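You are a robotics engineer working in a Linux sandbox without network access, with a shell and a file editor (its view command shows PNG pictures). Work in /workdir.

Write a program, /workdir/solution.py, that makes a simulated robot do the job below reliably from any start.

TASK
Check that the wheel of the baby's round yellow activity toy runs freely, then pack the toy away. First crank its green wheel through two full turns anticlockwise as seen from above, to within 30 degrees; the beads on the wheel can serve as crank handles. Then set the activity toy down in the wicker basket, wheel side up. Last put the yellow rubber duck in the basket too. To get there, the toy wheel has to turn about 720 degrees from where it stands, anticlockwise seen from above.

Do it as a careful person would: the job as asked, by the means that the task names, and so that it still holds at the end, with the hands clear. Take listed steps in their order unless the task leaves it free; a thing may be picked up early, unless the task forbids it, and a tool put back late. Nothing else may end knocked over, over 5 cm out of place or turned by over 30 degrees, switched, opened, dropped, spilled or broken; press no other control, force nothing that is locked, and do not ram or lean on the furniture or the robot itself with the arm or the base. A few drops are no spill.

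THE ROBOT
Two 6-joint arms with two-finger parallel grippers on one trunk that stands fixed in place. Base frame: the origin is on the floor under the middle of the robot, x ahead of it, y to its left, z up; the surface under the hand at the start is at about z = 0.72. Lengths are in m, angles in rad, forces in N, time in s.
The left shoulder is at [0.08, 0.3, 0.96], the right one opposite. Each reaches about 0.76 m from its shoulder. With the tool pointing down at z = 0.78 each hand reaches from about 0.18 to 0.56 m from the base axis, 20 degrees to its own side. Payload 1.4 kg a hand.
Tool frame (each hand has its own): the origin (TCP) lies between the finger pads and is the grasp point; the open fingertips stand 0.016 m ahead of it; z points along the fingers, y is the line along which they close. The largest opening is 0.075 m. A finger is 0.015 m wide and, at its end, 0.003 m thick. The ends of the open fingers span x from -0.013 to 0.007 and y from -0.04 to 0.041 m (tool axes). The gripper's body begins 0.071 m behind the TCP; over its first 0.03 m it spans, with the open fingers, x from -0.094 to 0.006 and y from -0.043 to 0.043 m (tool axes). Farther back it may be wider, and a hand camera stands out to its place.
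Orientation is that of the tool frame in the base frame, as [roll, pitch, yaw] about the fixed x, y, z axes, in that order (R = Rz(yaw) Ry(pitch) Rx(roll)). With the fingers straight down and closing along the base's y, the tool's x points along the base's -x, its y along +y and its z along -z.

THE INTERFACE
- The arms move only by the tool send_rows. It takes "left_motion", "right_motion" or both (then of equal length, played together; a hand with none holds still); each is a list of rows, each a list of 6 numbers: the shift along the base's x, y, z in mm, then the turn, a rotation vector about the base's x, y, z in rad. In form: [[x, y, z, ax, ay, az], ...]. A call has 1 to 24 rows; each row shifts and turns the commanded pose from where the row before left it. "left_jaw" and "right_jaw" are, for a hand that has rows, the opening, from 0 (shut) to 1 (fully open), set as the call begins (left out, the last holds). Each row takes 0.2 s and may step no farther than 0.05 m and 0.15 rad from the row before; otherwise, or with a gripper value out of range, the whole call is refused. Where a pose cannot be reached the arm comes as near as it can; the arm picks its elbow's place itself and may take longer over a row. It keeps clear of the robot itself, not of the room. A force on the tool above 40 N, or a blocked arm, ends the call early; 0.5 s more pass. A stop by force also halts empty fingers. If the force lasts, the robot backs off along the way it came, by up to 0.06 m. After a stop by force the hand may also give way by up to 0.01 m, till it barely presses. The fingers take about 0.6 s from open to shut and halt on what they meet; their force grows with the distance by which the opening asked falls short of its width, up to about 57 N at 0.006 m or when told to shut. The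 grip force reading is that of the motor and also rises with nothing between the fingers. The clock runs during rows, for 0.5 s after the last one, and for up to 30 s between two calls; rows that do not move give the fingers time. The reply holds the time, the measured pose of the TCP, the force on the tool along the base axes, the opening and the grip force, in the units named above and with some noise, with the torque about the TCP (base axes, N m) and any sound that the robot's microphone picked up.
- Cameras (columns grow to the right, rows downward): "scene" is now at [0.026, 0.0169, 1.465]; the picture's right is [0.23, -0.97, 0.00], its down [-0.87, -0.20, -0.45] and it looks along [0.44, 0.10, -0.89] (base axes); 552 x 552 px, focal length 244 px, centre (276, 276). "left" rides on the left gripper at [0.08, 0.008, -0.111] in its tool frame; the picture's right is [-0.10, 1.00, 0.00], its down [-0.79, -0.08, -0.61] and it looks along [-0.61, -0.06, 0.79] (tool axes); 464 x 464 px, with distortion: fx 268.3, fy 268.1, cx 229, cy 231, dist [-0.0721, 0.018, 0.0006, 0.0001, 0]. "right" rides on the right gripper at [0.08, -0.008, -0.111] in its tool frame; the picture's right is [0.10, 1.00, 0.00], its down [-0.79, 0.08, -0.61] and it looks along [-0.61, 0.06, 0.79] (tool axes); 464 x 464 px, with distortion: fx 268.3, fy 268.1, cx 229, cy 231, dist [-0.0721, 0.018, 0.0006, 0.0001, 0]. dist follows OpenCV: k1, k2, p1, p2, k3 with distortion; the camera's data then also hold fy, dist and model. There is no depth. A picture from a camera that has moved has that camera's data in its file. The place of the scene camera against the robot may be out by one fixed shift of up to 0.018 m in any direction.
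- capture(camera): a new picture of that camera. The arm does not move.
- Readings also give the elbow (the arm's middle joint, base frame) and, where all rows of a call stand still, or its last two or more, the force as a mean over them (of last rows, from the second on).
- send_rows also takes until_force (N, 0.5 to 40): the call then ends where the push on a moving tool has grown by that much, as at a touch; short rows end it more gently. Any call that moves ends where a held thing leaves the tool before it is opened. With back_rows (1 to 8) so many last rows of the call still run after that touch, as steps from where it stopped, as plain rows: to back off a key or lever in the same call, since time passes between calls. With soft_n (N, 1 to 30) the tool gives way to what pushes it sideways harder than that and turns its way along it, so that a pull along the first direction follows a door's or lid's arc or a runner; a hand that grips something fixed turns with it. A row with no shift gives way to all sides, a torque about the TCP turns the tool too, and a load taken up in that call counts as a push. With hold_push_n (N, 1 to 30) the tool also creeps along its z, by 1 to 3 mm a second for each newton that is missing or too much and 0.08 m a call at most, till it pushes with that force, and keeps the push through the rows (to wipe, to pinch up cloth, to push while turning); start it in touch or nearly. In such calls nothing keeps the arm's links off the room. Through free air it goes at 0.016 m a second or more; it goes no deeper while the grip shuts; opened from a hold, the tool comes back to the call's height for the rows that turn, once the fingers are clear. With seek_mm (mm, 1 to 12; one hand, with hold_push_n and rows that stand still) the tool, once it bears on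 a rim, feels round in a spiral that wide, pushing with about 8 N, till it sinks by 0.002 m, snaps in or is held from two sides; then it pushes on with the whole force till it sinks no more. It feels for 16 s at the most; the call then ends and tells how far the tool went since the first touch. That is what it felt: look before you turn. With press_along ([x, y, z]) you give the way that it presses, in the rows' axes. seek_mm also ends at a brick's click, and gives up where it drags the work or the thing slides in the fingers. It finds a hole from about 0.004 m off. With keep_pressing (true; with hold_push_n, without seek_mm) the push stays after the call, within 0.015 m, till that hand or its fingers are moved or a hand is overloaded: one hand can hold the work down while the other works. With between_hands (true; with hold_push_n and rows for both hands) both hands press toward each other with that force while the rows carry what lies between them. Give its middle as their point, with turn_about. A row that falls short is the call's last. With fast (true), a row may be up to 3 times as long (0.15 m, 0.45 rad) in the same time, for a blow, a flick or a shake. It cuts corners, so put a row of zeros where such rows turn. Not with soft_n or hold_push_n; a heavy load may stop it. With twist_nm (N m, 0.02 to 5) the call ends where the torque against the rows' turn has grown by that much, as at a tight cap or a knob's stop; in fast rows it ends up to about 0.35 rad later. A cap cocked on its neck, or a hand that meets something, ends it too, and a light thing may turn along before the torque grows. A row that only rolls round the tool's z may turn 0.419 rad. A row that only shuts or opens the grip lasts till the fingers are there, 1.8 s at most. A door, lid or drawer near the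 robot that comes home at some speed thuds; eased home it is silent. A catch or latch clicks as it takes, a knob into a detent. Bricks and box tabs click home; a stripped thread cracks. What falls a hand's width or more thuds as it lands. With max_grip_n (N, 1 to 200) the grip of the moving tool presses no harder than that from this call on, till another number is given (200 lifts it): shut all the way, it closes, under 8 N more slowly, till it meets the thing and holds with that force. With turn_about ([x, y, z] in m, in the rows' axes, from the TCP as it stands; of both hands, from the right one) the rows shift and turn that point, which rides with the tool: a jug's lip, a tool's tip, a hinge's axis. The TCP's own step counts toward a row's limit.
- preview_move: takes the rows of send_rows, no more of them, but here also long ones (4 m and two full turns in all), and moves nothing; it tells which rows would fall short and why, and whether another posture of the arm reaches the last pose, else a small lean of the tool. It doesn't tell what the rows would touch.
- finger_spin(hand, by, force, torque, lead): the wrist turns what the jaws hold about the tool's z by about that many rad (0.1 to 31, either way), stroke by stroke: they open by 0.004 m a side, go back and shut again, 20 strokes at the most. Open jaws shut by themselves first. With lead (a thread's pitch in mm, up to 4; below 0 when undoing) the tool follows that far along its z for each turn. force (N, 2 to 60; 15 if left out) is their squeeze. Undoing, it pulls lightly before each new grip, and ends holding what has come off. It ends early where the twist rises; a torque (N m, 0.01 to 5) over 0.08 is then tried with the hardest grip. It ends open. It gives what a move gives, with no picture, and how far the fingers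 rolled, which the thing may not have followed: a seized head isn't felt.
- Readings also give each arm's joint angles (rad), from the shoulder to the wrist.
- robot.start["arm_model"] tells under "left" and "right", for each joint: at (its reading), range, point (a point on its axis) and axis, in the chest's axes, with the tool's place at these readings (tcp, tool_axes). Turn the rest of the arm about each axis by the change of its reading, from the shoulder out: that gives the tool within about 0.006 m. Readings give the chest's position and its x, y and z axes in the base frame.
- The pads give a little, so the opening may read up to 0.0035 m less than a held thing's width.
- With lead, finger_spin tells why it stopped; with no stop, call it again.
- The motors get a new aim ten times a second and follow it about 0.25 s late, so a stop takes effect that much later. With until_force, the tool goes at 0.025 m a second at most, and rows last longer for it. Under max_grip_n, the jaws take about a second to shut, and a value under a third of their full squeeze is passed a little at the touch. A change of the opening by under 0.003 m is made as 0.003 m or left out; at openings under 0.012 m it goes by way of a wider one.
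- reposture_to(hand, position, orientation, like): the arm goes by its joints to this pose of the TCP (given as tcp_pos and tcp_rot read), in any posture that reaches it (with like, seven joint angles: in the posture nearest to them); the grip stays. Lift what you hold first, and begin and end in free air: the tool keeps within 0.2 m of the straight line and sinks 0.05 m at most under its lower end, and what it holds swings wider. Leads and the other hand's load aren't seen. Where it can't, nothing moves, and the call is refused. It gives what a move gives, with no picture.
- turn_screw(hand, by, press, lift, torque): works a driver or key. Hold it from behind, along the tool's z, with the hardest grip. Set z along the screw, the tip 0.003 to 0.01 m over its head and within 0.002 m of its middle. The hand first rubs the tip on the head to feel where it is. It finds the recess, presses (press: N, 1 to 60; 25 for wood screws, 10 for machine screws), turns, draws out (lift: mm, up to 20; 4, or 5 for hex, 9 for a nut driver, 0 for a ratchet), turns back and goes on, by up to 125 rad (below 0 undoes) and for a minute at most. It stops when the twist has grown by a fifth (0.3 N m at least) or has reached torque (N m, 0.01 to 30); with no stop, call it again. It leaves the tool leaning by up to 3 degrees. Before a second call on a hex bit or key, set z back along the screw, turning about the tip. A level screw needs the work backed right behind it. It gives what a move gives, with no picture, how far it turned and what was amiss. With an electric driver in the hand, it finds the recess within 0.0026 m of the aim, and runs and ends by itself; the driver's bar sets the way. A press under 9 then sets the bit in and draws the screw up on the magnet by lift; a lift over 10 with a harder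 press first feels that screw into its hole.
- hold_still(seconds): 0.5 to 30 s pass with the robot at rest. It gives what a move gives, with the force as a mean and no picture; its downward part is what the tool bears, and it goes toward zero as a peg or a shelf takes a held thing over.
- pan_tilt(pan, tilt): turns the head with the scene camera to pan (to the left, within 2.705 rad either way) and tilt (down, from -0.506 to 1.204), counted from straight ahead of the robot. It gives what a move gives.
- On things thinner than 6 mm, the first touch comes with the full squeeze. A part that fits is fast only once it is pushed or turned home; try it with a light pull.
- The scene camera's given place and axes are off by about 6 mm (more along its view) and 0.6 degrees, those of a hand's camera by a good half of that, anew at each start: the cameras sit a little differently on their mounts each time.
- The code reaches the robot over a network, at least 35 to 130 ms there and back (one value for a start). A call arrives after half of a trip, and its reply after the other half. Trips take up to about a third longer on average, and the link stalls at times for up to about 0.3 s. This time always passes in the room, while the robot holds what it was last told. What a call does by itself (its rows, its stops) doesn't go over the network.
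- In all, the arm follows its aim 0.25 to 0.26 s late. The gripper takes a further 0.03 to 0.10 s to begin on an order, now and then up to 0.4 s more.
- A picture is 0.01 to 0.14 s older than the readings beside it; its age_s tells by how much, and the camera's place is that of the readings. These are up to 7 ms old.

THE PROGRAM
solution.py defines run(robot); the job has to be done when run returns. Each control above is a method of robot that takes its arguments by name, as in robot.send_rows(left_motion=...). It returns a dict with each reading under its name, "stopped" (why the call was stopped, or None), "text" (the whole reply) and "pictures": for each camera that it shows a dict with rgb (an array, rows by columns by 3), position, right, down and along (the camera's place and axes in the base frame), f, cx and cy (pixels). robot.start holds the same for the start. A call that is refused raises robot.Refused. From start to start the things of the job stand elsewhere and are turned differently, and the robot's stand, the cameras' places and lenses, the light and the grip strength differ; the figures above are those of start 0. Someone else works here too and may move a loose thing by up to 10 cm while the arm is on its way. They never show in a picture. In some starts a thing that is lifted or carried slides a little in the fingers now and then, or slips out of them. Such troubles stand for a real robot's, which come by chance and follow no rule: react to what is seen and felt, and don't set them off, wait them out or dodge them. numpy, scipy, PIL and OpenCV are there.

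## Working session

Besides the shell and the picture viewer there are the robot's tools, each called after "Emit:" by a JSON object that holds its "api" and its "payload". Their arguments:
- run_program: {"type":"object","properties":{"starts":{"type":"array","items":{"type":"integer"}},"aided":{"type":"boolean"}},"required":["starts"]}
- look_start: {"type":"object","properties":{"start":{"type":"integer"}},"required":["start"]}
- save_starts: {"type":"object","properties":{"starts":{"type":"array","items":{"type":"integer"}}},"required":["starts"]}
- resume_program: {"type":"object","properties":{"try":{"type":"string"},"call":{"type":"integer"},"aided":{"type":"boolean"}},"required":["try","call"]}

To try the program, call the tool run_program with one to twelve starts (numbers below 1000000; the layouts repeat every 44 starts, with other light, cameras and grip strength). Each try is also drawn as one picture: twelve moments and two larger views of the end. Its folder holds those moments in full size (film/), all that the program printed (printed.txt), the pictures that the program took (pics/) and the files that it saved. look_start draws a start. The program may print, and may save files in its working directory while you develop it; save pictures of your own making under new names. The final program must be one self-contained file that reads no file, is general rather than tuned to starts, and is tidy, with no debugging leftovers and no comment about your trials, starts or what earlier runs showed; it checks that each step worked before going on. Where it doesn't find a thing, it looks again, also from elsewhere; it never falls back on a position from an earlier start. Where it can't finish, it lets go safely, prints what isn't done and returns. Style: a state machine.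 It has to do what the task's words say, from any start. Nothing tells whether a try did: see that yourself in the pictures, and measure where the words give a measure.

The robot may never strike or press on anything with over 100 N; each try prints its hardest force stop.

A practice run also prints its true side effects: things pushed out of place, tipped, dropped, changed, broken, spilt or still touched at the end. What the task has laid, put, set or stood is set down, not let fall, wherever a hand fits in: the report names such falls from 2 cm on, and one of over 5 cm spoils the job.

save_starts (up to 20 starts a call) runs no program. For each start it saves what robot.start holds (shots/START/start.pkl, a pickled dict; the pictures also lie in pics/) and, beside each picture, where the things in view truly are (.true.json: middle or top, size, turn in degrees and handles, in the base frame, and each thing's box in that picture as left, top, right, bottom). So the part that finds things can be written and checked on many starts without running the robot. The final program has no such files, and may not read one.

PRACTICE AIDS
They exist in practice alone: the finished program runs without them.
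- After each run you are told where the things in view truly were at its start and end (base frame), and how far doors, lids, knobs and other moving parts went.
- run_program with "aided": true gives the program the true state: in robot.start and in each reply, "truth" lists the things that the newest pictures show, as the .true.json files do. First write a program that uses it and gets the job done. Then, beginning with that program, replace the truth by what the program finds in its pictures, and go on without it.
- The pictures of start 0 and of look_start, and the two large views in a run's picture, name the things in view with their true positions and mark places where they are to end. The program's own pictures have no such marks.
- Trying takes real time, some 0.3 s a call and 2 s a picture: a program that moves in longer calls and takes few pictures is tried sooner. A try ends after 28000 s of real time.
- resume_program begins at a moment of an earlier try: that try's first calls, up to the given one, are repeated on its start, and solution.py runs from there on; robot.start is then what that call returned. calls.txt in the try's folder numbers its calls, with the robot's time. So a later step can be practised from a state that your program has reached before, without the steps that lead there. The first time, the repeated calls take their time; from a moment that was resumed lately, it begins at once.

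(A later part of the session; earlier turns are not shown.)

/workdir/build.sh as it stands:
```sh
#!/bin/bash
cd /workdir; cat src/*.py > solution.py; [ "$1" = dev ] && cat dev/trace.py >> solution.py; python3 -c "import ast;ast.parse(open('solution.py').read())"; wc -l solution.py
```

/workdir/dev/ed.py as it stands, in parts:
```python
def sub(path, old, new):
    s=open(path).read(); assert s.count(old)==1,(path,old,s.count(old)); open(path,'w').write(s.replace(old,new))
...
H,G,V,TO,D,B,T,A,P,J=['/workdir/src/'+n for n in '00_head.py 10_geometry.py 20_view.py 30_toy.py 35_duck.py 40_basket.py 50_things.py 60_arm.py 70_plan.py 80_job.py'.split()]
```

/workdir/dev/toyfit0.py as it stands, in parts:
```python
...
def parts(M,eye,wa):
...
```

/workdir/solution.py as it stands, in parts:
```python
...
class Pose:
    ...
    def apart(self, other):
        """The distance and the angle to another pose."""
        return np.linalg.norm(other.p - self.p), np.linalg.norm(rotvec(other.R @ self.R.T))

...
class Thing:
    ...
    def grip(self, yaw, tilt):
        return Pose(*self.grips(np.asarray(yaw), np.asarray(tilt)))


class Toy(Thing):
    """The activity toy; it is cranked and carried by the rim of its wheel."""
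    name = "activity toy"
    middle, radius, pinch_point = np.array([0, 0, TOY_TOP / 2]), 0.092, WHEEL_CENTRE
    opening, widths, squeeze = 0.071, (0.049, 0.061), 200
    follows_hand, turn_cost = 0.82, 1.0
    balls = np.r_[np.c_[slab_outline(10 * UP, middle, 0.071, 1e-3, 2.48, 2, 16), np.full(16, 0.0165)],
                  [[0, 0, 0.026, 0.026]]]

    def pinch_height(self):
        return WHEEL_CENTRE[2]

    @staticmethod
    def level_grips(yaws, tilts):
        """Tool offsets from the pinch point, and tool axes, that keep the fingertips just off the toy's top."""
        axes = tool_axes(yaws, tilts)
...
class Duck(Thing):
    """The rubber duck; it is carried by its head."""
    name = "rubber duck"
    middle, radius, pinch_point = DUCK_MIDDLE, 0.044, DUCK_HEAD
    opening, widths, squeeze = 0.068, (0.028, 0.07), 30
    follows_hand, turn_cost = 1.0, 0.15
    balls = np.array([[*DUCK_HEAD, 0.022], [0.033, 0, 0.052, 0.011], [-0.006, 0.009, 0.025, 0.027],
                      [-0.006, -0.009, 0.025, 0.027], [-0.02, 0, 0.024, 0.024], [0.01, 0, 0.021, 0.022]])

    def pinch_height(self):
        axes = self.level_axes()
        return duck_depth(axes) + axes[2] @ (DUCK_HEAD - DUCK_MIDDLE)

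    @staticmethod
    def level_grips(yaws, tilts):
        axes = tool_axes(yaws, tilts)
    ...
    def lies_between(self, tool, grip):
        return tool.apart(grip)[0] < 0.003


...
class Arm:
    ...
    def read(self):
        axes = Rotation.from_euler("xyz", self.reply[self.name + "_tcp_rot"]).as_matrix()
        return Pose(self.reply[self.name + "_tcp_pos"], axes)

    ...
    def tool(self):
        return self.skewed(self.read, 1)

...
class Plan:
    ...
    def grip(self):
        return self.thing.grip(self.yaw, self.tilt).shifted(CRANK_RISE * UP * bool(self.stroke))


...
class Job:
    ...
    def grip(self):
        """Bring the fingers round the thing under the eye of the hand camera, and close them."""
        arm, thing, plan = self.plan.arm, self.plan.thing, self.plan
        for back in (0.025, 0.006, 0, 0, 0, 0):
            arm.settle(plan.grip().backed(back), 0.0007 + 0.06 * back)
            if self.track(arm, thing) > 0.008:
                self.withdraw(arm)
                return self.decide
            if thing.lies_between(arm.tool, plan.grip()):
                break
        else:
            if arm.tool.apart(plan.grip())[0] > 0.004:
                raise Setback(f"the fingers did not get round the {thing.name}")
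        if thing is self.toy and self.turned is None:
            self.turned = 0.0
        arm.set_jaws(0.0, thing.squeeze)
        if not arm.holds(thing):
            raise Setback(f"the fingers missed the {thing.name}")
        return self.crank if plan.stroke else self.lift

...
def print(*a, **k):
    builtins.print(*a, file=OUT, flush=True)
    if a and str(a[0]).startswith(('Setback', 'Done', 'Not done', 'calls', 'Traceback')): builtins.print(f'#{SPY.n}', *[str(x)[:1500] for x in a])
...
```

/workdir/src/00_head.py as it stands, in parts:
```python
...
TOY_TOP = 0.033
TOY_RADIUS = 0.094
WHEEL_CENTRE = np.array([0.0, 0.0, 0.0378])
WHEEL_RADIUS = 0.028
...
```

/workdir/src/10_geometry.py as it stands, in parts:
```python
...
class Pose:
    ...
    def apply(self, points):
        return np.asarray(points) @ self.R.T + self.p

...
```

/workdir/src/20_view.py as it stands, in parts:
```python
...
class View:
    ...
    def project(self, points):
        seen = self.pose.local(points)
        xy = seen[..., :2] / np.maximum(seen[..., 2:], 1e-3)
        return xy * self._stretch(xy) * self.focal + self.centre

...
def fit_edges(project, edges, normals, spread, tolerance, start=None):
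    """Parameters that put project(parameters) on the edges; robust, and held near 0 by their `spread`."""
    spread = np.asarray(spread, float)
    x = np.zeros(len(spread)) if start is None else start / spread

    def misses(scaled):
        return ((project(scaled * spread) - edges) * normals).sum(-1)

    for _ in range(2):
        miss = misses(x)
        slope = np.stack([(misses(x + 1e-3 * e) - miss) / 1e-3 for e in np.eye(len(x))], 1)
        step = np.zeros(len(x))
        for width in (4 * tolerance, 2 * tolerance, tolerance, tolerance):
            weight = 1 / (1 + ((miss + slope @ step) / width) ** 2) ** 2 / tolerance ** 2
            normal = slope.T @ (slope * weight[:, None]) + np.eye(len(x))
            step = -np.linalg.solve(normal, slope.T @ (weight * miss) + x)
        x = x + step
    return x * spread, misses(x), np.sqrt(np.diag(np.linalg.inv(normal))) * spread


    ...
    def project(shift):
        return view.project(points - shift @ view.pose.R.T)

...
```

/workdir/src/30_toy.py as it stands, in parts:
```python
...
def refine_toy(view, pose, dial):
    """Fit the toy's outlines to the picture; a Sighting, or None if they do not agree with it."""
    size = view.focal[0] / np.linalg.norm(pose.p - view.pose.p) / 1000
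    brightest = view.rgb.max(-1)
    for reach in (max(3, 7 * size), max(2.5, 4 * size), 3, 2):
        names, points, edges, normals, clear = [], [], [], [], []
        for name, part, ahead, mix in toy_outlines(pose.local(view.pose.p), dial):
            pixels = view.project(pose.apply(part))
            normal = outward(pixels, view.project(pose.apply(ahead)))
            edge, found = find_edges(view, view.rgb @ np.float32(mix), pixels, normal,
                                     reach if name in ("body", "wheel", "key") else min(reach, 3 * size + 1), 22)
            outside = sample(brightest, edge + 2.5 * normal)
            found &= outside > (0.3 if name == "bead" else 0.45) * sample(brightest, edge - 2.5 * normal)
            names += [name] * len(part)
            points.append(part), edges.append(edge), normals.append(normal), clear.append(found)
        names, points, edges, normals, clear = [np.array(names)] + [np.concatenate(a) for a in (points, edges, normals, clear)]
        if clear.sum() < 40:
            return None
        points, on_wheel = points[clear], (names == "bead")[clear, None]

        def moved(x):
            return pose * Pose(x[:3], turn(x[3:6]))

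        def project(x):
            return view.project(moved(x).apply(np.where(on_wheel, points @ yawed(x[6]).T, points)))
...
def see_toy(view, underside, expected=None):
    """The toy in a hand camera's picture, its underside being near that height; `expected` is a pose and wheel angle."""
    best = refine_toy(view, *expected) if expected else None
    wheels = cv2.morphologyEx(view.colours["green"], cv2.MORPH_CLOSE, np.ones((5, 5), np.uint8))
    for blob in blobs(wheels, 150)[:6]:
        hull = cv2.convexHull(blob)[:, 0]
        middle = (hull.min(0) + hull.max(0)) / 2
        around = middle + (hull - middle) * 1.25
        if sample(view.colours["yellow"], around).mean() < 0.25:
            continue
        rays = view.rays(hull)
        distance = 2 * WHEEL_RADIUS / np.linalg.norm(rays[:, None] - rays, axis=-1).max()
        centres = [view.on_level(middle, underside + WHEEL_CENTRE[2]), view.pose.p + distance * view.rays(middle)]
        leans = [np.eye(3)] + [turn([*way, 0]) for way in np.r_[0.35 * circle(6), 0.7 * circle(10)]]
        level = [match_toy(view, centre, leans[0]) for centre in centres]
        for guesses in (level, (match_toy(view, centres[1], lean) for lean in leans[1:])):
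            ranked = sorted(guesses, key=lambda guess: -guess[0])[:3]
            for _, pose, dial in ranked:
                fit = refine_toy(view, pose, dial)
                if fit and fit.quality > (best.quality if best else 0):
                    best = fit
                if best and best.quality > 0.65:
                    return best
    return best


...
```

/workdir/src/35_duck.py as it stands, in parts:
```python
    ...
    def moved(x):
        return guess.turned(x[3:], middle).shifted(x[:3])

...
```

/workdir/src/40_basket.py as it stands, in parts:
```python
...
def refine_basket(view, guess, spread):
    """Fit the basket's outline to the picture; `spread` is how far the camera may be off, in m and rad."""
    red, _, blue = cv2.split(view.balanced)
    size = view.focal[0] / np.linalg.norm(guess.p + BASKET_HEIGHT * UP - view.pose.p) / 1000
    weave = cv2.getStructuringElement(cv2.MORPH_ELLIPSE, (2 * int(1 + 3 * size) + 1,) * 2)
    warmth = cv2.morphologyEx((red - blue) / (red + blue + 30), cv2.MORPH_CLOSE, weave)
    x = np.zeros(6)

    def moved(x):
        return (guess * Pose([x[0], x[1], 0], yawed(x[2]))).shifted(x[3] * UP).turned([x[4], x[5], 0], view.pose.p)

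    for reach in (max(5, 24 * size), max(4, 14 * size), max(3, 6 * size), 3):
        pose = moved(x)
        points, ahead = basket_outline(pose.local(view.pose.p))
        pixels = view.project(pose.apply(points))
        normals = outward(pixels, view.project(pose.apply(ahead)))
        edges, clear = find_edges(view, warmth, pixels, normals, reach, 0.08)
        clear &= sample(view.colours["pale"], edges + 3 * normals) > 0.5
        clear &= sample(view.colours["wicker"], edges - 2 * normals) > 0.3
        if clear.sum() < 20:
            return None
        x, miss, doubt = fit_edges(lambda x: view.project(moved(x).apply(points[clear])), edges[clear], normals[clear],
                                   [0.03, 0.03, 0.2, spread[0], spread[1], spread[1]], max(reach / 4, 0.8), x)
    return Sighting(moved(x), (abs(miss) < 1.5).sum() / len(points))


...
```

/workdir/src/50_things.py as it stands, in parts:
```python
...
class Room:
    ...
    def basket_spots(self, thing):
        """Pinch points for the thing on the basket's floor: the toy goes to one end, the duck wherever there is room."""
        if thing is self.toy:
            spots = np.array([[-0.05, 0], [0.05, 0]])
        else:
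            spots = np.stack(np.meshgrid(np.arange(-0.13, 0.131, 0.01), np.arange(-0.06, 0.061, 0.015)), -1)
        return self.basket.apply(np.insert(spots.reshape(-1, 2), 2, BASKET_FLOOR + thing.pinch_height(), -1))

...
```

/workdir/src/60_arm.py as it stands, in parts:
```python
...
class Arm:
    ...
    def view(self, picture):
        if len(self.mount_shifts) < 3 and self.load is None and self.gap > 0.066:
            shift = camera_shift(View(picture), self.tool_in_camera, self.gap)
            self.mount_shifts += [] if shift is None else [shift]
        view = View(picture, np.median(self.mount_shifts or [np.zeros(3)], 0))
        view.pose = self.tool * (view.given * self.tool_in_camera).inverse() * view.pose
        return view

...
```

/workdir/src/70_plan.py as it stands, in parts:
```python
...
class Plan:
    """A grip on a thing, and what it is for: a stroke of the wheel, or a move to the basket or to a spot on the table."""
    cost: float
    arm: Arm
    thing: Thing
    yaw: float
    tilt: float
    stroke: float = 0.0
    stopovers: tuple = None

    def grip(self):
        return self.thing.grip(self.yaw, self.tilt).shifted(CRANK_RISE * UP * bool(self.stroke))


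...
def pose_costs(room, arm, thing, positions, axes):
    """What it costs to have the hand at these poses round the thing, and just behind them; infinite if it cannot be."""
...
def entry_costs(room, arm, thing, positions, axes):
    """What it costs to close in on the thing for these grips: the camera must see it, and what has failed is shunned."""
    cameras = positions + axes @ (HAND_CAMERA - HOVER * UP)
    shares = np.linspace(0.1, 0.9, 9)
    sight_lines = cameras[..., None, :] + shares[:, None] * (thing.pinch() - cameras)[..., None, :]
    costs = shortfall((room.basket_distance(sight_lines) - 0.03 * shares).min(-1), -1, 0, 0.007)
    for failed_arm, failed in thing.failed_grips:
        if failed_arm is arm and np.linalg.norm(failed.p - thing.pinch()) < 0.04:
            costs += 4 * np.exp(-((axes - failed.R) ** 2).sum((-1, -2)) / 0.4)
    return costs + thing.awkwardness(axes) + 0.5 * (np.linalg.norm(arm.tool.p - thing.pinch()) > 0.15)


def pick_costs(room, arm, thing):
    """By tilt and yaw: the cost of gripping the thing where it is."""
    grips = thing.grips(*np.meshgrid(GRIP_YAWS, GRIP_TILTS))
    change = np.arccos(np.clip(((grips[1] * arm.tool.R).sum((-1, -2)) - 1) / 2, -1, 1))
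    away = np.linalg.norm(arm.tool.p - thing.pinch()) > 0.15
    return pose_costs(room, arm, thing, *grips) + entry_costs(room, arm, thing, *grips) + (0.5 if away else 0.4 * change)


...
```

```bash
cd /workdir; cat dev/ed.py; python3 - <<'E'
exec(open('dev/ed.py').read())
sub(T, '''    follows_hand, turn_cost = 0.82, 1.0
''', '''    follows_hand, turn_cost = 0.82, 1.0
    precision = 0.0007
''')
sub(T, '''    follows_hand, turn_cost = 1.0, 0.15
''', '''    follows_hand, turn_cost = 1.0, 0.15
    precision = 0.002
''')
sub(T, "return tool.apart(grip)[0] < 0.003", "return tool.apart(grip)[0] < 0.004")
sub(J, "0.0007 + 0.06 * back)", "thing.precision + 0.06 * back)")
sub(J, "if arm.tool.apart(plan.grip())[0] > 0.004:", "if arm.tool.apart(plan.grip())[0] > 0.0035 + thing.precision:")
E
./build.sh; python3 - <<'E'
import re, ast
s = open('/workdir/solution.py').read()
names = set()
t = ast.parse(s)
for n in ast.walk(t):
    if isinstance(n, (ast.FunctionDef, ast.ClassDef)): names.add(n.name)
    if isinstance(n, ast.Name) and isinstance(n.ctx, ast.Store): names.add(n.id)
    if isinstance(n, ast.Attribute) and isinstance(n.ctx, ast.Store): names.add(n.attr)
    if isinstance(n, ast.arg): names.add(n.arg)
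for n in sorted(names):
    if len(re.findall(r'\b' + n + r'\b', s)) < 2: print('unused', n)
for i, l in enumerate(s.split('\n'), 1):
    if len(l) > 120: print(i, len(l), l[:60])
E
```

```text
def sub(path, old, new):
    s=open(path).read(); assert s.count(old)==1,(path,old,s.count(old)); open(path,'w').write(s.replace(old,new))
def between(path, a, b, new):
    s=open(path).read(); i=s.index(a); j=s.index(b,i) if b else len(s); open(path,'w').write(s[:i]+new+s[j:])
H,G,V,TO,D,B,T,A,P,J=['/workdir/src/'+n for n in '00_head.py 10_geometry.py 20_view.py 30_toy.py 35_duck.py 40_basket.py 50_things.py 60_arm.py 70_plan.py 80_job.py'.split()]
1635 solution.py
unused TOY_RADIUS
unused __mul__
384 127         names, points, edges, normals, clear = [np.array(nam
406 121     """The toy in a hand camera's picture, its underside bei
863 121         """Pinch points for the thing on the basket's floor:
1084 122     """A grip on a thing, and what it is for: a stroke of th
1115 121     """What it costs to close in on the thing for these grip
1131 121     return pose_costs(room, arm, thing, *grips) + entry_cost
```

```bash
cd /workdir; python3 - <<'E'
exec(open('dev/ed.py').read())
sub(H, "TOY_RADIUS = 0.094\n", "")
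sub(TO, '''        names, points, edges, normals, clear = [], [], [], [], []
''', '''        parts = []
''')
sub(TO, '''            names += [name] * len(part)
            points.append(part), edges.append(edge), normals.append(normal), clear.append(found)
        names, points, edges, normals, clear = [np.array(names)] + [np.concatenate(a) for a in (points, edges, normals, clear)]
''', '''            parts.append(([name] * len(part), part, edge, normal, found))
        names, points, edges, normals, clear = (np.concatenate(column) for column in zip(*parts))
''')
sub(TO, "\"\"\"The toy in a hand camera's picture, its underside being near that height; `expected` is a pose and wheel angle.\"\"\"",
        "\"\"\"The toy in a hand camera's picture, with its underside near that height; `expected` is (pose, wheel angle).\"\"\"")
sub(T, "\"\"\"Pinch points for the thing on the basket's floor: the toy goes to one end, the duck wherever there is room.\"\"\"",
       "\"\"\"Pinch points for the thing on the basket's floor: the toy goes to one end, the duck where there is room.\"\"\"")
sub(P, "\"\"\"A grip on a thing, and what it is for: a stroke of the wheel, or a move to the basket or to a spot on the table.\"\"\"",
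       "\"\"\"A grip on a thing, and its purpose: a stroke of the wheel, or a move to the basket or to a spot on the table.\"\"\"")
sub(P, "\"\"\"What it costs to close in on the thing for these grips: the camera must see it, and what has failed is shunned.\"\"\"",
       "\"\"\"What it costs to close in for these grips: the camera must see the thing, and what has failed is shunned.\"\"\"")
sub(P, '''    return pose_costs(room, arm, thing, *grips) + entry_costs(room, arm, thing, *grips) + (0.5 if away else 0.4 * change)
''', '''    costs = pose_costs(room, arm, thing, *grips) + entry_costs(room, arm, thing, *grips)
    return costs + (0.5 if away else 0.4 * change)
''')
sub(B, "x, miss, doubt = fit_edges(", "x, miss = fit_edges(")
E
grep -n "fit_edges" src/*.py | cut -c1-170
```

```text
src/20_view.py:103:def fit_edges(project, edges, normals, spread, tolerance, start=None):
src/20_view.py:147:        shift, miss, _ = fit_edges(lambda s: project(s)[clear], edges[clear], normals[clear], [0.02] * 3, 0.7, shift)
src/30_toy.py:91:        x, miss, _ = fit_edges(project, edges[clear], normals[clear], [0.02] * 3 + [0.1, 0.1, 0.3, 0.3], reach / 4)
src/35_duck.py:94:        x, miss, _ = fit_edges(lambda x: view.project(moved(x).apply(points[clear])), edges[clear], normals[clear],
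src/40_basket.py:64:        x, miss = fit_edges(lambda x: view.project(moved(x).apply(points[clear])), edges[clear], normals[clear],
```

```bash
cd /workdir; python3 - <<'E'
exec(open('dev/ed.py').read())
sub(V, "    return x * spread, misses(x), np.sqrt(np.diag(np.linalg.inv(normal))) * spread", "    return x * spread, misses(x)")
sub(V, "shift, miss, _ = fit_edges", "shift, miss = fit_edges")
sub(V, '''"""Parameters that put project(parameters) on the edges; robust, and held near 0 by their `spread`."""''',
       '''"""Parameters, held near 0 by their `spread`, that put project(parameters) on the edges; and the misses left."""''')
sub(TO, "x, miss, _ = fit_edges", "x, miss = fit_edges")
sub(D, '''x, miss, _ = fit_edges(lambda x: view.project(moved(x).apply(points[clear])), edges[clear], normals[clear],
                               [0.02''', '''x, miss = fit_edges(lambda x: view.project(moved(x).apply(points[clear])), edges[clear], normals[clear],
                            [0.02''')
sub(B, '''                                   [0.03, 0.03, 0.2, spread[0]''', '''                            [0.03, 0.03, 0.2, spread[0]''')
E
./build.sh dev; awk 'length > 120 {print FILENAME": "FNR}' src/*.py
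```

```text
1718 solution.py
```

Emit:
{"api": "run_program", "payload": {"starts": [20,21,22,23,24,25,26,27,28,29,30,31], "aided": false}}

```text
start 20: the program ran to its end; ended at 316 s after 276 calls; force stops 0; side effects: none; picture: runs/014_start20/film.png
truly, at the start (base frame, m): toy wheel middle [0.342, -0.082, 0.759], turned to 0.0 degrees (shut 0.0, open 180.0); baby activity toy middle [0.343, -0.08, 0.736], turned -23.0 degrees; wicker basket top [0.386, 0.271, 0.728], turned -89.0 degrees; rubber duck middle [0.455, -0.267, 0.758], turned -105.0 degrees; wicker basket middle [0.386, 0.271, 0.785], turned -89.0 degrees; toy car middle [0.3, -0.37, 0.751], turned -90.0 degrees; right toy key middle [0.369, -0.133, 0.754], slid to -0.0 (shut 0.0, open 0.003); left toy key middle [0.287, -0.097, 0.754], slid to -0.0 (shut 0.0, open 0.003); screwdriver middle [0.668, 0.401, 0.733], turned 42.0 degrees; screwdriver middle [0.63, -0.518, 0.731], turned 84.0 degrees; loose right pink cabinet door middle [0.642, 0.677, 0.855], turned 132.0 degrees
truly, at the end (base frame, m): toy wheel middle [0.374, 0.32, 0.767], turned to 714.8 degrees (shut 0.0, open 180.0); baby activity toy middle [0.374, 0.322, 0.744], turned 9.0 degrees; wicker basket top [0.386, 0.271, 0.728], turned -89.0 degrees; rubber duck middle [0.348, 0.176, 0.766], turned -75.0 degrees; wicker basket middle [0.386, 0.271, 0.785], turned -89.0 degrees; toy car middle [0.3, -0.37, 0.751], turned -90.0 degrees; left toy key middle [0.335, 0.278, 0.762], slid to -0.0 (shut 0.0, open 0.003); cabinet top panel middle [0.284, -0.865, 0.74], turned -94.0 degrees; right toy key middle [0.424, 0.292, 0.762], slid to -0.0 (shut 0.0, open 0.003)
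truly, parts that move: toy wheel turns from 0 (shut) to 180 (open) degrees: 0 at the start, 0 to 718.9 on the way, 714.8 at the end; right toy key slides from 0 (shut) to 3 (open) mm: -0 at the start, -0 to -0 on the way, -0 at the end; left toy key slides from 0 (shut) to 3 (open) mm: -0 at the start, -0 to -0 on the way, -0 at the end
#276 Done: the wheel turned 714 degrees; the toy and the duck are in the basket.
#276 calls 276 time 315.9 cpu 23

start 21: the program ran to its end; ended at 508 s after 455 calls; force stops 0; side effects: none; picture: runs/014_start21/film.png
truly, at the start (base frame, m): toy wheel middle [0.591, -0.103, 0.759], turned to 0.0 degrees (shut 0.0, open 180.0); baby activity toy middle [0.591, -0.101, 0.736], turned 2.0 degrees; wicker basket top [0.398, 0.148, 0.728], turned -2.0 degrees; rubber duck middle [0.675, -0.272, 0.758], turned 143.0 degrees; wicker basket middle [0.398, 0.148, 0.785], turned -2.0 degrees; toy car middle [0.4, -0.42, 0.751], turned -90.0 degrees; right toy key middle [0.637, -0.137, 0.754], slid to -0.0 (shut 0.0, open 0.003); screwdriver middle [0.768, 0.351, 0.733], turned 42.0 degrees; screwdriver middle [0.73, -0.568, 0.731], turned 84.0 degrees
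truly, at the end (base frame, m): toy wheel middle [0.456, 0.164, 0.767], turned to 722.9 degrees (shut 0.0, open 180.0); baby activity toy middle [0.456, 0.166, 0.744], turned 10.0 degrees; wicker basket top [0.4, 0.161, 0.728], turned 1.0 degrees; rubber duck middle [0.317, 0.127, 0.766], turned -89.0 degrees; wicker basket middle [0.4, 0.161, 0.785], turned 1.0 degrees; toy car middle [0.4, -0.42, 0.751], turned -90.0 degrees
truly, parts that move: toy wheel turns from 0 (shut) to 180 (open) degrees: 0 at the start, 0 to 757.5 on the way, 722.9 at the end; right toy key slides from 0 (shut) to 3 (open) mm: -0 at the start, -0 to -0 on the way, -0 at the end; left toy key slides from 0 (shut) to 3 (open) mm: -0 at the start, -0 to -0 on the way, -0 at the end; right pink door pivot pin slides from 0 (shut) to 8 (open) mm: -0 at the start, -0 to -0 on the way, -0 at the end; right orange cabinet door turns from 0 (shut) to 150 (open) degrees: 0 at the start, 0 to 0 on the way, 0 at the end; left orange cabinet door turns from 0 (shut) to 150 (open) degrees: 0 at the start, 0 to 0 on the way, 0 at the end
#455 Done: the wheel turned 721 degrees; the toy and the duck are in the basket.
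#455 calls 455 time 507.4 cpu 22

start 22: the program ran to its end; ended at 293 s after 238 calls; force stops 0; side effects: none; picture: runs/014_start22/film.png
truly, at the start (base frame, m): toy wheel middle [0.295, -0.043, 0.759], turned to 0.0 degrees (shut 0.0, open 180.0); baby activity toy middle [0.293, -0.042, 0.736], turned 66.0 degrees; wicker basket top [0.401, 0.237, 0.728], turned 171.0 degrees; rubber duck middle [0.59, -0.12, 0.758], turned -139.0 degrees; wicker basket middle [0.401, 0.237, 0.785], turned 171.0 degrees; toy car middle [0.35, -0.37, 0.751], turned -90.0 degrees; left toy key middle [0.31, -0.099, 0.754], slid to -0.0 (shut 0.0, open 0.003); right toy key middle [0.346, -0.016, 0.754], slid to -0.0 (shut 0.0, open 0.003); screwdriver middle [0.718, 0.401, 0.733], turned 42.0 degrees; left teal door handle screw middle [0.648, 0.532, 0.754], turned to -0.0 degrees (shut 0.0, open 720.0); left pink door handle screw middle [0.69, 0.562, 0.806], turned to -0.0 degrees (shut 0.0, open 720.0)
truly, at the end (base frame, m): toy wheel middle [0.454, 0.231, 0.767], turned to 717.6 degrees (shut 0.0, open 180.0); baby activity toy middle [0.452, 0.231, 0.744], turned 86.0 degrees; wicker basket top [0.401, 0.237, 0.728], turned 171.0 degrees; rubber duck middle [0.304, 0.211, 0.766], turned -80.0 degrees; wicker basket middle [0.401, 0.237, 0.785], turned 171.0 degrees; toy car middle [0.35, -0.37, 0.751], turned -90.0 degrees; cabinet top panel middle [0.334, -0.865, 0.74], turned -94.0 degrees
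truly, parts that move: toy wheel turns from 0 (shut) to 180 (open) degrees: 0 at the start, 0 to 718.2 on the way, 717.6 at the end; left toy key slides from 0 (shut) to 3 (open) mm: -0 at the start, -0 to -0 on the way, -0 at the end; right toy key slides from 0 (shut) to 3 (open) mm: -0 at the start, -0 to -0 on the way, -0 at the end; left teal door handle screw turns from 0 (shut) to 720 (open) degrees: -0 at the start, -0 to -0 on the way, -0 at the end; left pink door handle screw turns from 0 (shut) to 720 (open) degrees: -0 at the start, -0 to -0 on the way, -0 at the end; left teal door pivot pin slides from 0 (shut) to 8 (open) mm: -0 at the start, -0 to -0 on the way, -0 at the end; left orange cabinet door turns from 0 (shut) to 150 (open) degrees: 0 at the start, 0 to 0 on the way, 0 at the end; right orange cabinet door turns from 0 (shut) to 150 (open) degrees: 0 at the start, 0 to 0 on the way, 0 at the end
#238 Done: the wheel turned 718 degrees; the toy and the duck are in the basket.
#238 calls 238 time 292.9 cpu 12

start 23: the program ran to its end; ended at 430 s after 380 calls; force stops 1, the hardest at 40 N; side effects: none; picture: runs/014_start23/film.png
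truly, at the start (base frame, m): toy wheel middle [0.382, -0.159, 0.759], turned to 0.0 degrees (shut 0.0, open 180.0); baby activity toy middle [0.38, -0.158, 0.736], turned 69.0 degrees; wicker basket top [0.394, 0.255, 0.728], turned 108.0 degrees; rubber duck middle [0.676, -0.254, 0.758], turned 176.0 degrees; wicker basket middle [0.394, 0.255, 0.785], turned 108.0 degrees; left toy key middle [0.399, -0.214, 0.754], slid to -0.0 (shut 0.0, open 0.003); toy car middle [0.35, -0.37, 0.751], turned -90.0 degrees; right toy key middle [0.432, -0.13, 0.754], slid to -0.0 (shut 0.0, open 0.003); screwdriver middle [0.68, -0.518, 0.731], turned 84.0 degrees; screwdriver middle [0.718, 0.401, 0.733], turned 42.0 degrees; left pink door handle screw middle [0.69, 0.562, 0.806], turned to -0.0 degrees (shut 0.0, open 720.0)
truly, at the end (base frame, m): toy wheel middle [0.411, 0.202, 0.767], turned to 716.0 degrees (shut 0.0, open 180.0); baby activity toy middle [0.409, 0.202, 0.744], turned 100.0 degrees; wicker basket top [0.394, 0.255, 0.728], turned 108.0 degrees; rubber duck middle [0.4, 0.351, 0.766], turned 133.0 degrees; wicker basket middle [0.394, 0.255, 0.785], turned 108.0 degrees; toy car middle [0.35, -0.37, 0.751], turned -90.0 degrees; cabinet top panel middle [0.334, -0.865, 0.74], turned -94.0 degrees
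truly, parts that move: toy wheel turns from 0 (shut) to 180 (open) degrees: 0 at the start, 0 to 716.3 on the way, 716 at the end; left toy key slides from 0 (shut) to 3 (open) mm: -0 at the start, -0 to -0 on the way, -0 at the end; right toy key slides from 0 (shut) to 3 (open) mm: -0 at the start, -0 to -0 on the way, -0 at the end; left pink door handle screw turns from 0 (shut) to 720 (open) degrees: -0 at the start, -0 to -0 on the way, -0 at the end; left pink door pivot pin slides from 0 (shut) to 8 (open) mm: -0 at the start, -0 to -0 on the way, -0 at the end; right orange cabinet door turns from 0 (shut) to 150 (open) degrees: 0 at the start, 0 to 0 on the way, 0 at the end; left orange cabinet door turns from 0 (shut) to 150 (open) degrees: 0 at the start, 0 to 0 on the way, 0 at the end; right orange door handle screw turns from 0 (shut) to 720 (open) degrees: 0 at the start, 0 to 0 on the way, 0 at the end
#251 Setback: the right arm stopped in row 2 (right hand): the force on the tool passed its limit at 40 N (the readings are from after the stop); the commanded pose is now the measured one
#275 Setback: the rubber duck slipped out of the right hand
#380 Done: the wheel turned 716 degrees; the toy and the duck are in the basket.
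#380 calls 380 time 429.7 cpu 33

start 24: the program ran to its end; ended at 350 s after 277 calls; force stops 0; side effects: none; picture: runs/014_start24/film.png
truly, at the start (base frame, m): toy wheel middle [0.419, -0.042, 0.759], turned to 0.0 degrees (shut 0.0, open 180.0); baby activity toy middle [0.42, -0.04, 0.736], turned -23.0 degrees; wicker basket top [0.39, 0.248, 0.728], turned 1.0 degrees; rubber duck middle [0.64, -0.29, 0.758], turned 32.0 degrees; wicker basket middle [0.39, 0.248, 0.785], turned 1.0 degrees; toy car middle [0.35, -0.32, 0.751], turned -90.0 degrees; right toy key middle [0.446, -0.093, 0.754], slid to -0.0 (shut 0.0, open 0.003); left toy key middle [0.364, -0.057, 0.754], slid to -0.0 (shut 0.0, open 0.003); screwdriver middle [0.718, 0.451, 0.733], turned 42.0 degrees; left pink door handle screw middle [0.69, 0.612, 0.806], turned to -0.0 degrees (shut 0.0, open 720.0)
truly, at the end (base frame, m): toy wheel middle [0.445, 0.245, 0.767], turned to 711.4 degrees (shut 0.0, open 180.0); baby activity toy middle [0.445, 0.247, 0.744], turned 11.0 degrees; wicker basket top [0.39, 0.248, 0.728], turned 1.0 degrees; rubber duck middle [0.297, 0.23, 0.766], turned 148.0 degrees; wicker basket middle [0.39, 0.248, 0.785], turned 1.0 degrees; toy car middle [0.35, -0.32, 0.751], turned -90.0 degrees; cabinet top panel middle [0.334, -0.815, 0.74], turned -94.0 degrees
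truly, parts that move: toy wheel turns from 0 (shut) to 180 (open) degrees: 0 at the start, -0.1 to 717.5 on the way, 711.4 at the end; right toy key slides from 0 (shut) to 3 (open) mm: -0 at the start, -0 to -0 on the way, -0 at the end; left toy key slides from 0 (shut) to 3 (open) mm: -0 at the start, -0 to -0 on the way, -0 at the end; left pink door handle screw turns from 0 (shut) to 720 (open) degrees: -0 at the start, -0 to -0 on the way, -0 at the end; right orange cabinet door turns from 0 (shut) to 150 (open) degrees: 0 at the start, 0 to 0 on the way, 0 at the end
#277 Done: the wheel turned 711 degrees; the toy and the duck are in the basket.
#277 calls 277 time 350.2 cpu 22

start 25: the program ran to its end; ended at 352 s after 297 calls; force stops 0; side effects: none; picture: runs/014_start25/film.png
truly, at the start (base frame, m): toy wheel middle [0.298, -0.06, 0.759], turned to 0.0 degrees (shut 0.0, open 180.0); baby activity toy middle [0.299, -0.058, 0.736], turned -40.0 degrees; wicker basket top [0.45, 0.22, 0.728], turned 0.0 degrees; rubber duck middle [0.641, -0.174, 0.758], turned 172.0 degrees; wicker basket middle [0.45, 0.22, 0.785], turned 0.0 degrees; toy car middle [0.35, -0.37, 0.751], turned -90.0 degrees; right toy key middle [0.309, -0.116, 0.754], slid to -0.0 (shut 0.0, open 0.003); left toy key middle [0.24, -0.059, 0.754], slid to -0.0 (shut 0.0, open 0.003); screwdriver middle [0.68, -0.518, 0.731], turned 84.0 degrees; left teal door pivot pin middle [0.654, 0.497, 0.733], slid to -0.0 (shut 0.0, open 0.008); screwdriver middle [0.718, 0.401, 0.733], turned 42.0 degrees; left teal door handle screw middle [0.648, 0.532, 0.754], turned to -0.0 degrees (shut 0.0, open 720.0); left pink door pivot pin middle [0.697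, 0.527, 0.785], slid to -0.0 (shut 0.0, open 0.008); left pink door handle screw middle [0.69, 0.562, 0.806], turned to -0.0 degrees (shut 0.0, open 720.0)
truly, at the end (base frame, m): toy wheel middle [0.405, 0.224, 0.767], turned to 725.0 degrees (shut 0.0, open 180.0); baby activity toy middle [0.405, 0.226, 0.744], turned -5.0 degrees; wicker basket top [0.45, 0.22, 0.728], turned 0.0 degrees; rubber duck middle [0.55, 0.253, 0.766], turned 172.0 degrees; wicker basket middle [0.45, 0.22, 0.785], turned 0.0 degrees; toy car middle [0.35, -0.37, 0.751], turned -90.0 degrees; cabinet top panel middle [0.334, -0.865, 0.74], turned -94.0 degrees
truly, parts that move: toy wheel turns from 0 (shut) to 180 (open) degrees: 0 at the start, 0 to 725.1 on the way, 725 at the end; right toy key slides from 0 (shut) to 3 (open) mm: -0 at the start, -0 to -0 on the way, -0 at the end; left toy key slides from 0 (shut) to 3 (open) mm: -0 at the start, -0 to -0 on the way, -0 at the end; left teal door pivot pin slides from 0 (shut) to 8 (open) mm: -0 at the start, -0 to -0 on the way, -0 at the end; left teal door handle screw turns from 0 (shut) to 720 (open) degrees: -0 at the start, -0 to -0 on the way, -0 at the end; left pink door pivot pin slides from 0 (shut) to 8 (open) mm: -0 at the start, -0 to -0 on the way, -0 at the end; left pink door handle screw turns from 0 (shut) to 720 (open) degrees: -0 at the start, -0 to -0 on the way, -0 at the end; right orange cabinet door turns from 0 (shut) to 150 (open) degrees: 0 at the start, 0 to 0 on the way, 0 at the end
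#297 Done: the wheel turned 724 degrees; the toy and the duck are in the basket.
#297 calls 297 time 351.6 cpu 20

start 26: the program ran to its end; ended at 313 s after 260 calls; force stops 0; side effects: none; picture: runs/014_start26/film.png
truly, at the start (base frame, m): toy wheel middle [0.33, -0.157, 0.759], turned to 0.0 degrees (shut 0.0, open 180.0); baby activity toy middle [0.329, -0.159, 0.736], turned 142.0 degrees; wicker basket top [0.461, 0.137, 0.728], turned 179.0 degrees; rubber duck middle [0.653, -0.28, 0.758], turned -143.0 degrees; wicker basket middle [0.461, 0.137, 0.785], turned 179.0 degrees; toy car middle [0.35, -0.42, 0.751], turned -90.0 degrees; left toy key middle [0.388, -0.156, 0.754], slid to -0.0 (shut 0.0, open 0.003); right toy key middle [0.317, -0.101, 0.754], slid to -0.0 (shut 0.0, open 0.003); screwdriver middle [0.718, 0.351, 0.733], turned 42.0 degrees; screwdriver middle [0.68, -0.568, 0.731], turned 84.0 degrees; loose right pink cabinet door middle [0.692, 0.627, 0.855], turned 132.0 degrees
truly, at the end (base frame, m): toy wheel middle [0.518, 0.132, 0.767], turned to 711.7 degrees (shut 0.0, open 180.0); baby activity toy middle [0.518, 0.13, 0.744], turned -174.0 degrees; wicker basket top [0.461, 0.137, 0.728], turned 179.0 degrees; rubber duck middle [0.367, 0.171, 0.766], turned -33.0 degrees; wicker basket middle [0.461, 0.137, 0.785], turned 179.0 degrees; toy car middle [0.35, -0.42, 0.751], turned -90.0 degrees
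truly, parts that move: toy wheel turns from 0 (shut) to 180 (open) degrees: 0 at the start, 0 to 720.2 on the way, 711.7 at the end; left toy key slides from 0 (shut) to 3 (open) mm: -0 at the start, -0 to -0 on the way, -0 at the end; right toy key slides from 0 (shut) to 3 (open) mm: -0 at the start, -0 to -0 on the way, -0 at the end; right orange cabinet door turns from 0 (shut) to 150 (open) degrees: 0 at the start, 0 to 0 on the way, 0 at the end; left orange cabinet door turns from 0 (shut) to 150 (open) degrees: 0 at the start, 0 to 0 on the way, 0 at the end; left teal door pivot pin slides from 0 (shut) to 8 (open) mm: -0 at the start, -0 to -0 on the way, -0 at the end
#260 Done: the wheel turned 712 degrees; the toy and the duck are in the basket.
#260 calls 260 time 312.5 cpu 17

start 27: the program ran to its end; ended at 779 s after 664 calls; force stops 0; side effects: baby toy was dropped, not set down; baby activity toy was let fall 9 cm into its place; picture: runs/014_start27/film.png
truly, at the start (base frame, m): toy wheel middle [0.39, -0.18, 0.759], turned to 0.0 degrees (shut 0.0, open 180.0); baby activity toy middle [0.388, -0.18, 0.736], turned 78.0 degrees; wicker basket top [0.38, 0.119, 0.728], turned 169.0 degrees; rubber duck middle [0.605, -0.301, 0.758], turned 162.0 degrees; wicker basket middle [0.38, 0.119, 0.785], turned 169.0 degrees; left toy key middle [0.416, -0.232, 0.754], slid to -0.0 (shut 0.0, open 0.003); toy car middle [0.35, -0.42, 0.751], turned -90.0 degrees; right toy key middle [0.435, -0.144, 0.754], slid to -0.0 (shut 0.0, open 0.003); screwdriver middle [0.718, 0.351, 0.733], turned 42.0 degrees; screwdriver middle [0.68, -0.568, 0.731], turned 84.0 degrees; loose right pink cabinet door middle [0.692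, 0.627, 0.855], turned 132.0 degrees
truly, at the end (base frame, m): toy wheel middle [0.358, -0.17, 0.759], turned to 727.3 degrees (shut 0.0, open 180.0); baby activity toy middle [0.356, -0.17, 0.737], turned 114.0 degrees; wicker basket top [0.38, 0.119, 0.728], turned 169.0 degrees; rubber duck middle [0.605, -0.301, 0.758], turned 162.0 degrees; wicker basket middle [0.38, 0.119, 0.785], turned 169.0 degrees; toy car middle [0.35, -0.42, 0.751], turned -90.0 degrees
truly, parts that move: toy wheel turns from 0 (shut) to 180 (open) degrees: 0 at the start, -0.1 to 731.6 on the way, 727.3 at the end; left toy key slides from 0 (shut) to 3 (open) mm: -0 at the start, -0 to -0 on the way, -0 at the end; right toy key slides from 0 (shut) to 3 (open) mm: -0 at the start, -0 to -0 on the way, -0 at the end
#191 Setback: the basket is not in view
#236 Setback: the basket is not in view
#290 Setback: the basket is not in view
#294 Setback: the activity toy slipped out of the right hand
#317 Setback: the activity toy slipped out of the right hand
#353 Setback: the basket is not in view
#356 Setback: the activity toy slipped out of the right hand
#390 Setback: the activity toy slipped out of the right hand
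#417 Setback: the activity toy slipped out of the right hand
#447 Setback: the basket is not in view
#501 Setback: the basket is not in view
#544 Setback: the basket is not in view
#547 Setback: the activity toy slipped out of the right hand
#604 Setback: the basket is not in view
#659 Setback: the basket is not in view
#661 Setback: the activity toy slipped out of the right hand
#664 Not done: setting the toy down in the basket; putting the duck in the basket
#664 calls 664 time 779.2 cpu 29

start 28: the program ran to its end; ended at 569 s after 571 calls; force stops 0; side effects: none; picture: runs/014_start28/film.png
truly, at the start (base frame, m): toy wheel middle [0.526, -0.051, 0.759], turned to 0.0 degrees (shut 0.0, open 180.0); baby activity toy middle [0.528, -0.052, 0.736], turned -111.0 degrees; wicker basket top [0.427, 0.277, 0.728], turned -9.0 degrees; rubber duck middle [0.468, -0.308, 0.758], turned 81.0 degrees; wicker basket middle [0.427, 0.277, 0.785], turned -9.0 degrees; toy car middle [0.35, -0.37, 0.751], turned -90.0 degrees; right toy key middle [0.476, -0.08, 0.754], slid to -0.0 (shut 0.0, open 0.003); left toy key middle [0.509, 0.004, 0.754], slid to -0.0 (shut 0.0, open 0.003); screwdriver middle [0.68, -0.518, 0.731], turned 84.0 degrees; screwdriver middle [0.718, 0.401, 0.733], turned 42.0 degrees; left pink door handle screw middle [0.69, 0.562, 0.806], turned to -0.0 degrees (shut 0.0, open 720.0)
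truly, at the end (base frame, m): toy wheel middle [0.484, 0.268, 0.767], turned to 704.9 degrees (shut 0.0, open 180.0); baby activity toy middle [0.484, 0.27, 0.744], turned 2.0 degrees; wicker basket top [0.427, 0.277, 0.728], turned -9.0 degrees; rubber duck middle [0.328, 0.256, 0.766], turned 72.0 degrees; wicker basket middle [0.427, 0.277, 0.785], turned -9.0 degrees; toy car middle [0.35, -0.37, 0.751], turned -90.0 degrees; cabinet top panel middle [0.334, -0.865, 0.74], turned -94.0 degrees
truly, parts that move: toy wheel turns from 0 (shut) to 180 (open) degrees: 0 at the start, 0 to 715.4 on the way, 704.9 at the end; right toy key slides from 0 (shut) to 3 (open) mm: -0 at the start, -0 to -0 on the way, -0 at the end; left toy key slides from 0 (shut) to 3 (open) mm: -0 at the start, -0 to -0 on the way, -0 at the end; left pink door handle screw turns from 0 (shut) to 720 (open) degrees: -0 at the start, -0 to -0 on the way, -0 at the end; left orange cabinet door turns from 0 (shut) to 150 (open) degrees: 0 at the start, 0 to 0 on the way, 0 at the end; left teal door pivot pin slides from 0 (shut) to 8 (open) mm: -0 at the start, -0 to -0 on the way, -0 at the end; left teal door handle screw turns from 0 (shut) to 720 (open) degrees: -0 at the start, -0 to -0 on the way, -0 at the end; left pink door pivot pin slides from 0 (shut) to 8 (open) mm: -0 at the start, -0 to -0 on the way, -0 at the end
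#60 Setback: the fingers did not get round the activity toy
#182 Setback: the fingers did not get round the activity toy
#355 Setback: the right arm did not get where it was sent
#571 Done: the wheel turned 705 degrees; the toy and the duck are in the basket.
#571 calls 571 time 568.5 cpu 26

start 29: the program ran to its end; ended at 328 s after 282 calls; force stops 0; side effects: none; picture: runs/014_start29/film.png
truly, at the start (base frame, m): toy wheel middle [0.45, -0.04, 0.759], turned to 0.0 degrees (shut 0.0, open 180.0); baby activity toy middle [0.45, -0.042, 0.736], turned -166.0 degrees; wicker basket top [0.372, 0.25, 0.728], turned 172.0 degrees; rubber duck middle [0.509, -0.251, 0.758], turned -22.0 degrees; wicker basket middle [0.372, 0.25, 0.785], turned 172.0 degrees; toy car middle [0.35, -0.37, 0.751], turned -90.0 degrees; right toy key middle [0.397, -0.016, 0.754], slid to -0.0 (shut 0.0, open 0.003); left toy key middle [0.484, 0.006, 0.754], slid to -0.0 (shut 0.0, open 0.003); screwdriver middle [0.68, -0.518, 0.731], turned 84.0 degrees; screwdriver middle [0.718, 0.401, 0.733], turned 42.0 degrees; left teal door handle screw middle [0.648, 0.532, 0.754], turned to -0.0 degrees (shut 0.0, open 720.0); left pink door handle screw middle [0.69, 0.562, 0.806], turned to -0.0 degrees (shut 0.0, open 720.0)
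truly, at the end (base frame, m): toy wheel middle [0.421, 0.246, 0.767], turned to 709.3 degrees (shut 0.0, open 180.0); baby activity toy middle [0.421, 0.244, 0.744], turned -177.0 degrees; wicker basket top [0.372, 0.25, 0.728], turned 172.0 degrees; rubber duck middle [0.278, 0.284, 0.766], turned -82.0 degrees; wicker basket middle [0.372, 0.25, 0.785], turned 172.0 degrees; toy car middle [0.35, -0.37, 0.751], turned -90.0 degrees; right toy key middle [0.374, 0.28, 0.762], slid to -0.0 (shut 0.0, open 0.003); cabinet top panel middle [0.334, -0.865, 0.74], turned -94.0 degrees
truly, parts that move: toy wheel turns from 0 (shut) to 180 (open) degrees: 0 at the start, 0 to 712.8 on the way, 709.3 at the end; right toy key slides from 0 (shut) to 3 (open) mm: -0 at the start, -0 to -0 on the way, -0 at the end; left toy key slides from 0 (shut) to 3 (open) mm: -0 at the start, -0 to -0 on the way, -0 at the end; left teal door handle screw turns from 0 (shut) to 720 (open) degrees: -0 at the start, -0 to -0 on the way, -0 at the end; left pink door handle screw turns from 0 (shut) to 720 (open) degrees: -0 at the start, -0 to -0 on the way, -0 at the end; right pink door pivot pin slides from 0 (shut) to 8 (open) mm: -0 at the start, -0 to -0 on the way, -0 at the end
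#282 Done: the wheel turned 710 degrees; the toy and the duck are in the basket.
#282 calls 282 time 327.5 cpu 16

start 30: the program ran to its end; ended at 433 s after 438 calls; force stops 0; side effects: none; picture: runs/014_start30/film.png
truly, at the start (base frame, m): toy wheel middle [0.499, -0.033, 0.759], turned to 0.0 degrees (shut 0.0, open 180.0); baby activity toy middle [0.501, -0.033, 0.736], turned -87.0 degrees; wicker basket top [0.45, 0.22, 0.728], turned 0.0 degrees; rubber duck middle [0.543, -0.341, 0.758], turned -94.0 degrees; wicker basket middle [0.45, 0.22, 0.785], turned 0.0 degrees; toy car middle [0.35, -0.37, 0.751], turned -90.0 degrees; right toy key middle [0.466, -0.08, 0.754], slid to -0.0 (shut 0.0, open 0.003); left toy key middle [0.46, 0.01, 0.754], slid to -0.0 (shut 0.0, open 0.003); screwdriver middle [0.68, -0.518, 0.731], turned 84.0 degrees; screwdriver middle [0.718, 0.401, 0.733], turned 42.0 degrees; left pink door handle screw middle [0.69, 0.562, 0.806], turned to -0.0 degrees (shut 0.0, open 720.0)
truly, at the end (base frame, m): toy wheel middle [0.504, 0.218, 0.767], turned to 717.6 degrees (shut 0.0, open 180.0); baby activity toy middle [0.506, 0.218, 0.744], turned -89.0 degrees; wicker basket top [0.45, 0.22, 0.728], turned 0.0 degrees; rubber duck middle [0.352, 0.254, 0.766], turned -26.0 degrees; wicker basket middle [0.45, 0.22, 0.785], turned 0.0 degrees; toy car middle [0.35, -0.37, 0.751], turned -90.0 degrees; cabinet top panel middle [0.334, -0.865, 0.74], turned -94.0 degrees
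truly, parts that move: toy wheel turns from 0 (shut) to 180 (open) degrees: 0 at the start, 0 to 719 on the way, 717.6 at the end; right toy key slides from 0 (shut) to 3 (open) mm: -0 at the start, -0 to -0 on the way, -0 at the end; left toy key slides from 0 (shut) to 3 (open) mm: -0 at the start, -0 to -0 on the way, -0 at the end; left pink door handle screw turns from 0 (shut) to 720 (open) degrees: -0 at the start, -0 to -0 on the way, -0 at the end; right orange cabinet door turns from 0 (shut) to 150 (open) degrees: 0 at the start, 0 to 0 on the way, 0 at the end
#438 Done: the wheel turned 718 degrees; the toy and the duck are in the basket.
#438 calls 438 time 432.6 cpu 23

start 31: the program ran to its end; ended at 356 s after 306 calls; force stops 0; side effects: none; picture: runs/014_start31/film.png
truly, at the start (base frame, m): toy wheel middle [0.416, -0.071, 0.759], turned to 0.0 degrees (shut 0.0, open 180.0); baby activity toy middle [0.416, -0.069, 0.736], turned 8.0 degrees; wicker basket top [0.369, 0.253, 0.728], turned -4.0 degrees; rubber duck middle [0.492, -0.351, 0.758], turned 39.0 degrees; wicker basket middle [0.369, 0.253, 0.785], turned -4.0 degrees; toy car middle [0.35, -0.37, 0.751], turned -90.0 degrees; left toy key middle [0.377, -0.113, 0.754], slid to -0.0 (shut 0.0, open 0.003); right toy key middle [0.466, -0.1, 0.754], slid to -0.0 (shut 0.0, open 0.003); screwdriver middle [0.68, -0.518, 0.731], turned 84.0 degrees; screwdriver middle [0.718, 0.401, 0.733], turned 42.0 degrees
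truly, at the end (base frame, m): toy wheel middle [0.418, 0.246, 0.767], turned to 717.2 degrees (shut 0.0, open 180.0); baby activity toy middle [0.418, 0.248, 0.744], turned -1.0 degrees; wicker basket top [0.369, 0.253, 0.728], turned -4.0 degrees; rubber duck middle [0.272, 0.283, 0.766], turned -71.0 degrees; wicker basket middle [0.369, 0.253, 0.785], turned -4.0 degrees; toy car middle [0.35, -0.37, 0.751], turned -90.0 degrees; cabinet top panel middle [0.334, -0.865, 0.74], turned -94.0 degrees
truly, parts that move: toy wheel turns from 0 (shut) to 180 (open) degrees: 0 at the start, 0 to 717.3 on the way, 717.2 at the end; left toy key slides from 0 (shut) to 3 (open) mm: -0 at the start, -0 to -0 on the way, -0 at the end; right toy key slides from 0 (shut) to 3 (open) mm: -0 at the start, -0 to -0 on the way, -0 at the end; right orange cabinet door turns from 0 (shut) to 150 (open) degrees: 0 at the start, 0 to 0 on the way, 0 at the end
#221 Setback: the rubber duck slipped out of the right hand
#306 Done: the wheel turned 717 degrees; the toy and the duck are in the basket.
#306 calls 306 time 356.4 cpu 18
```

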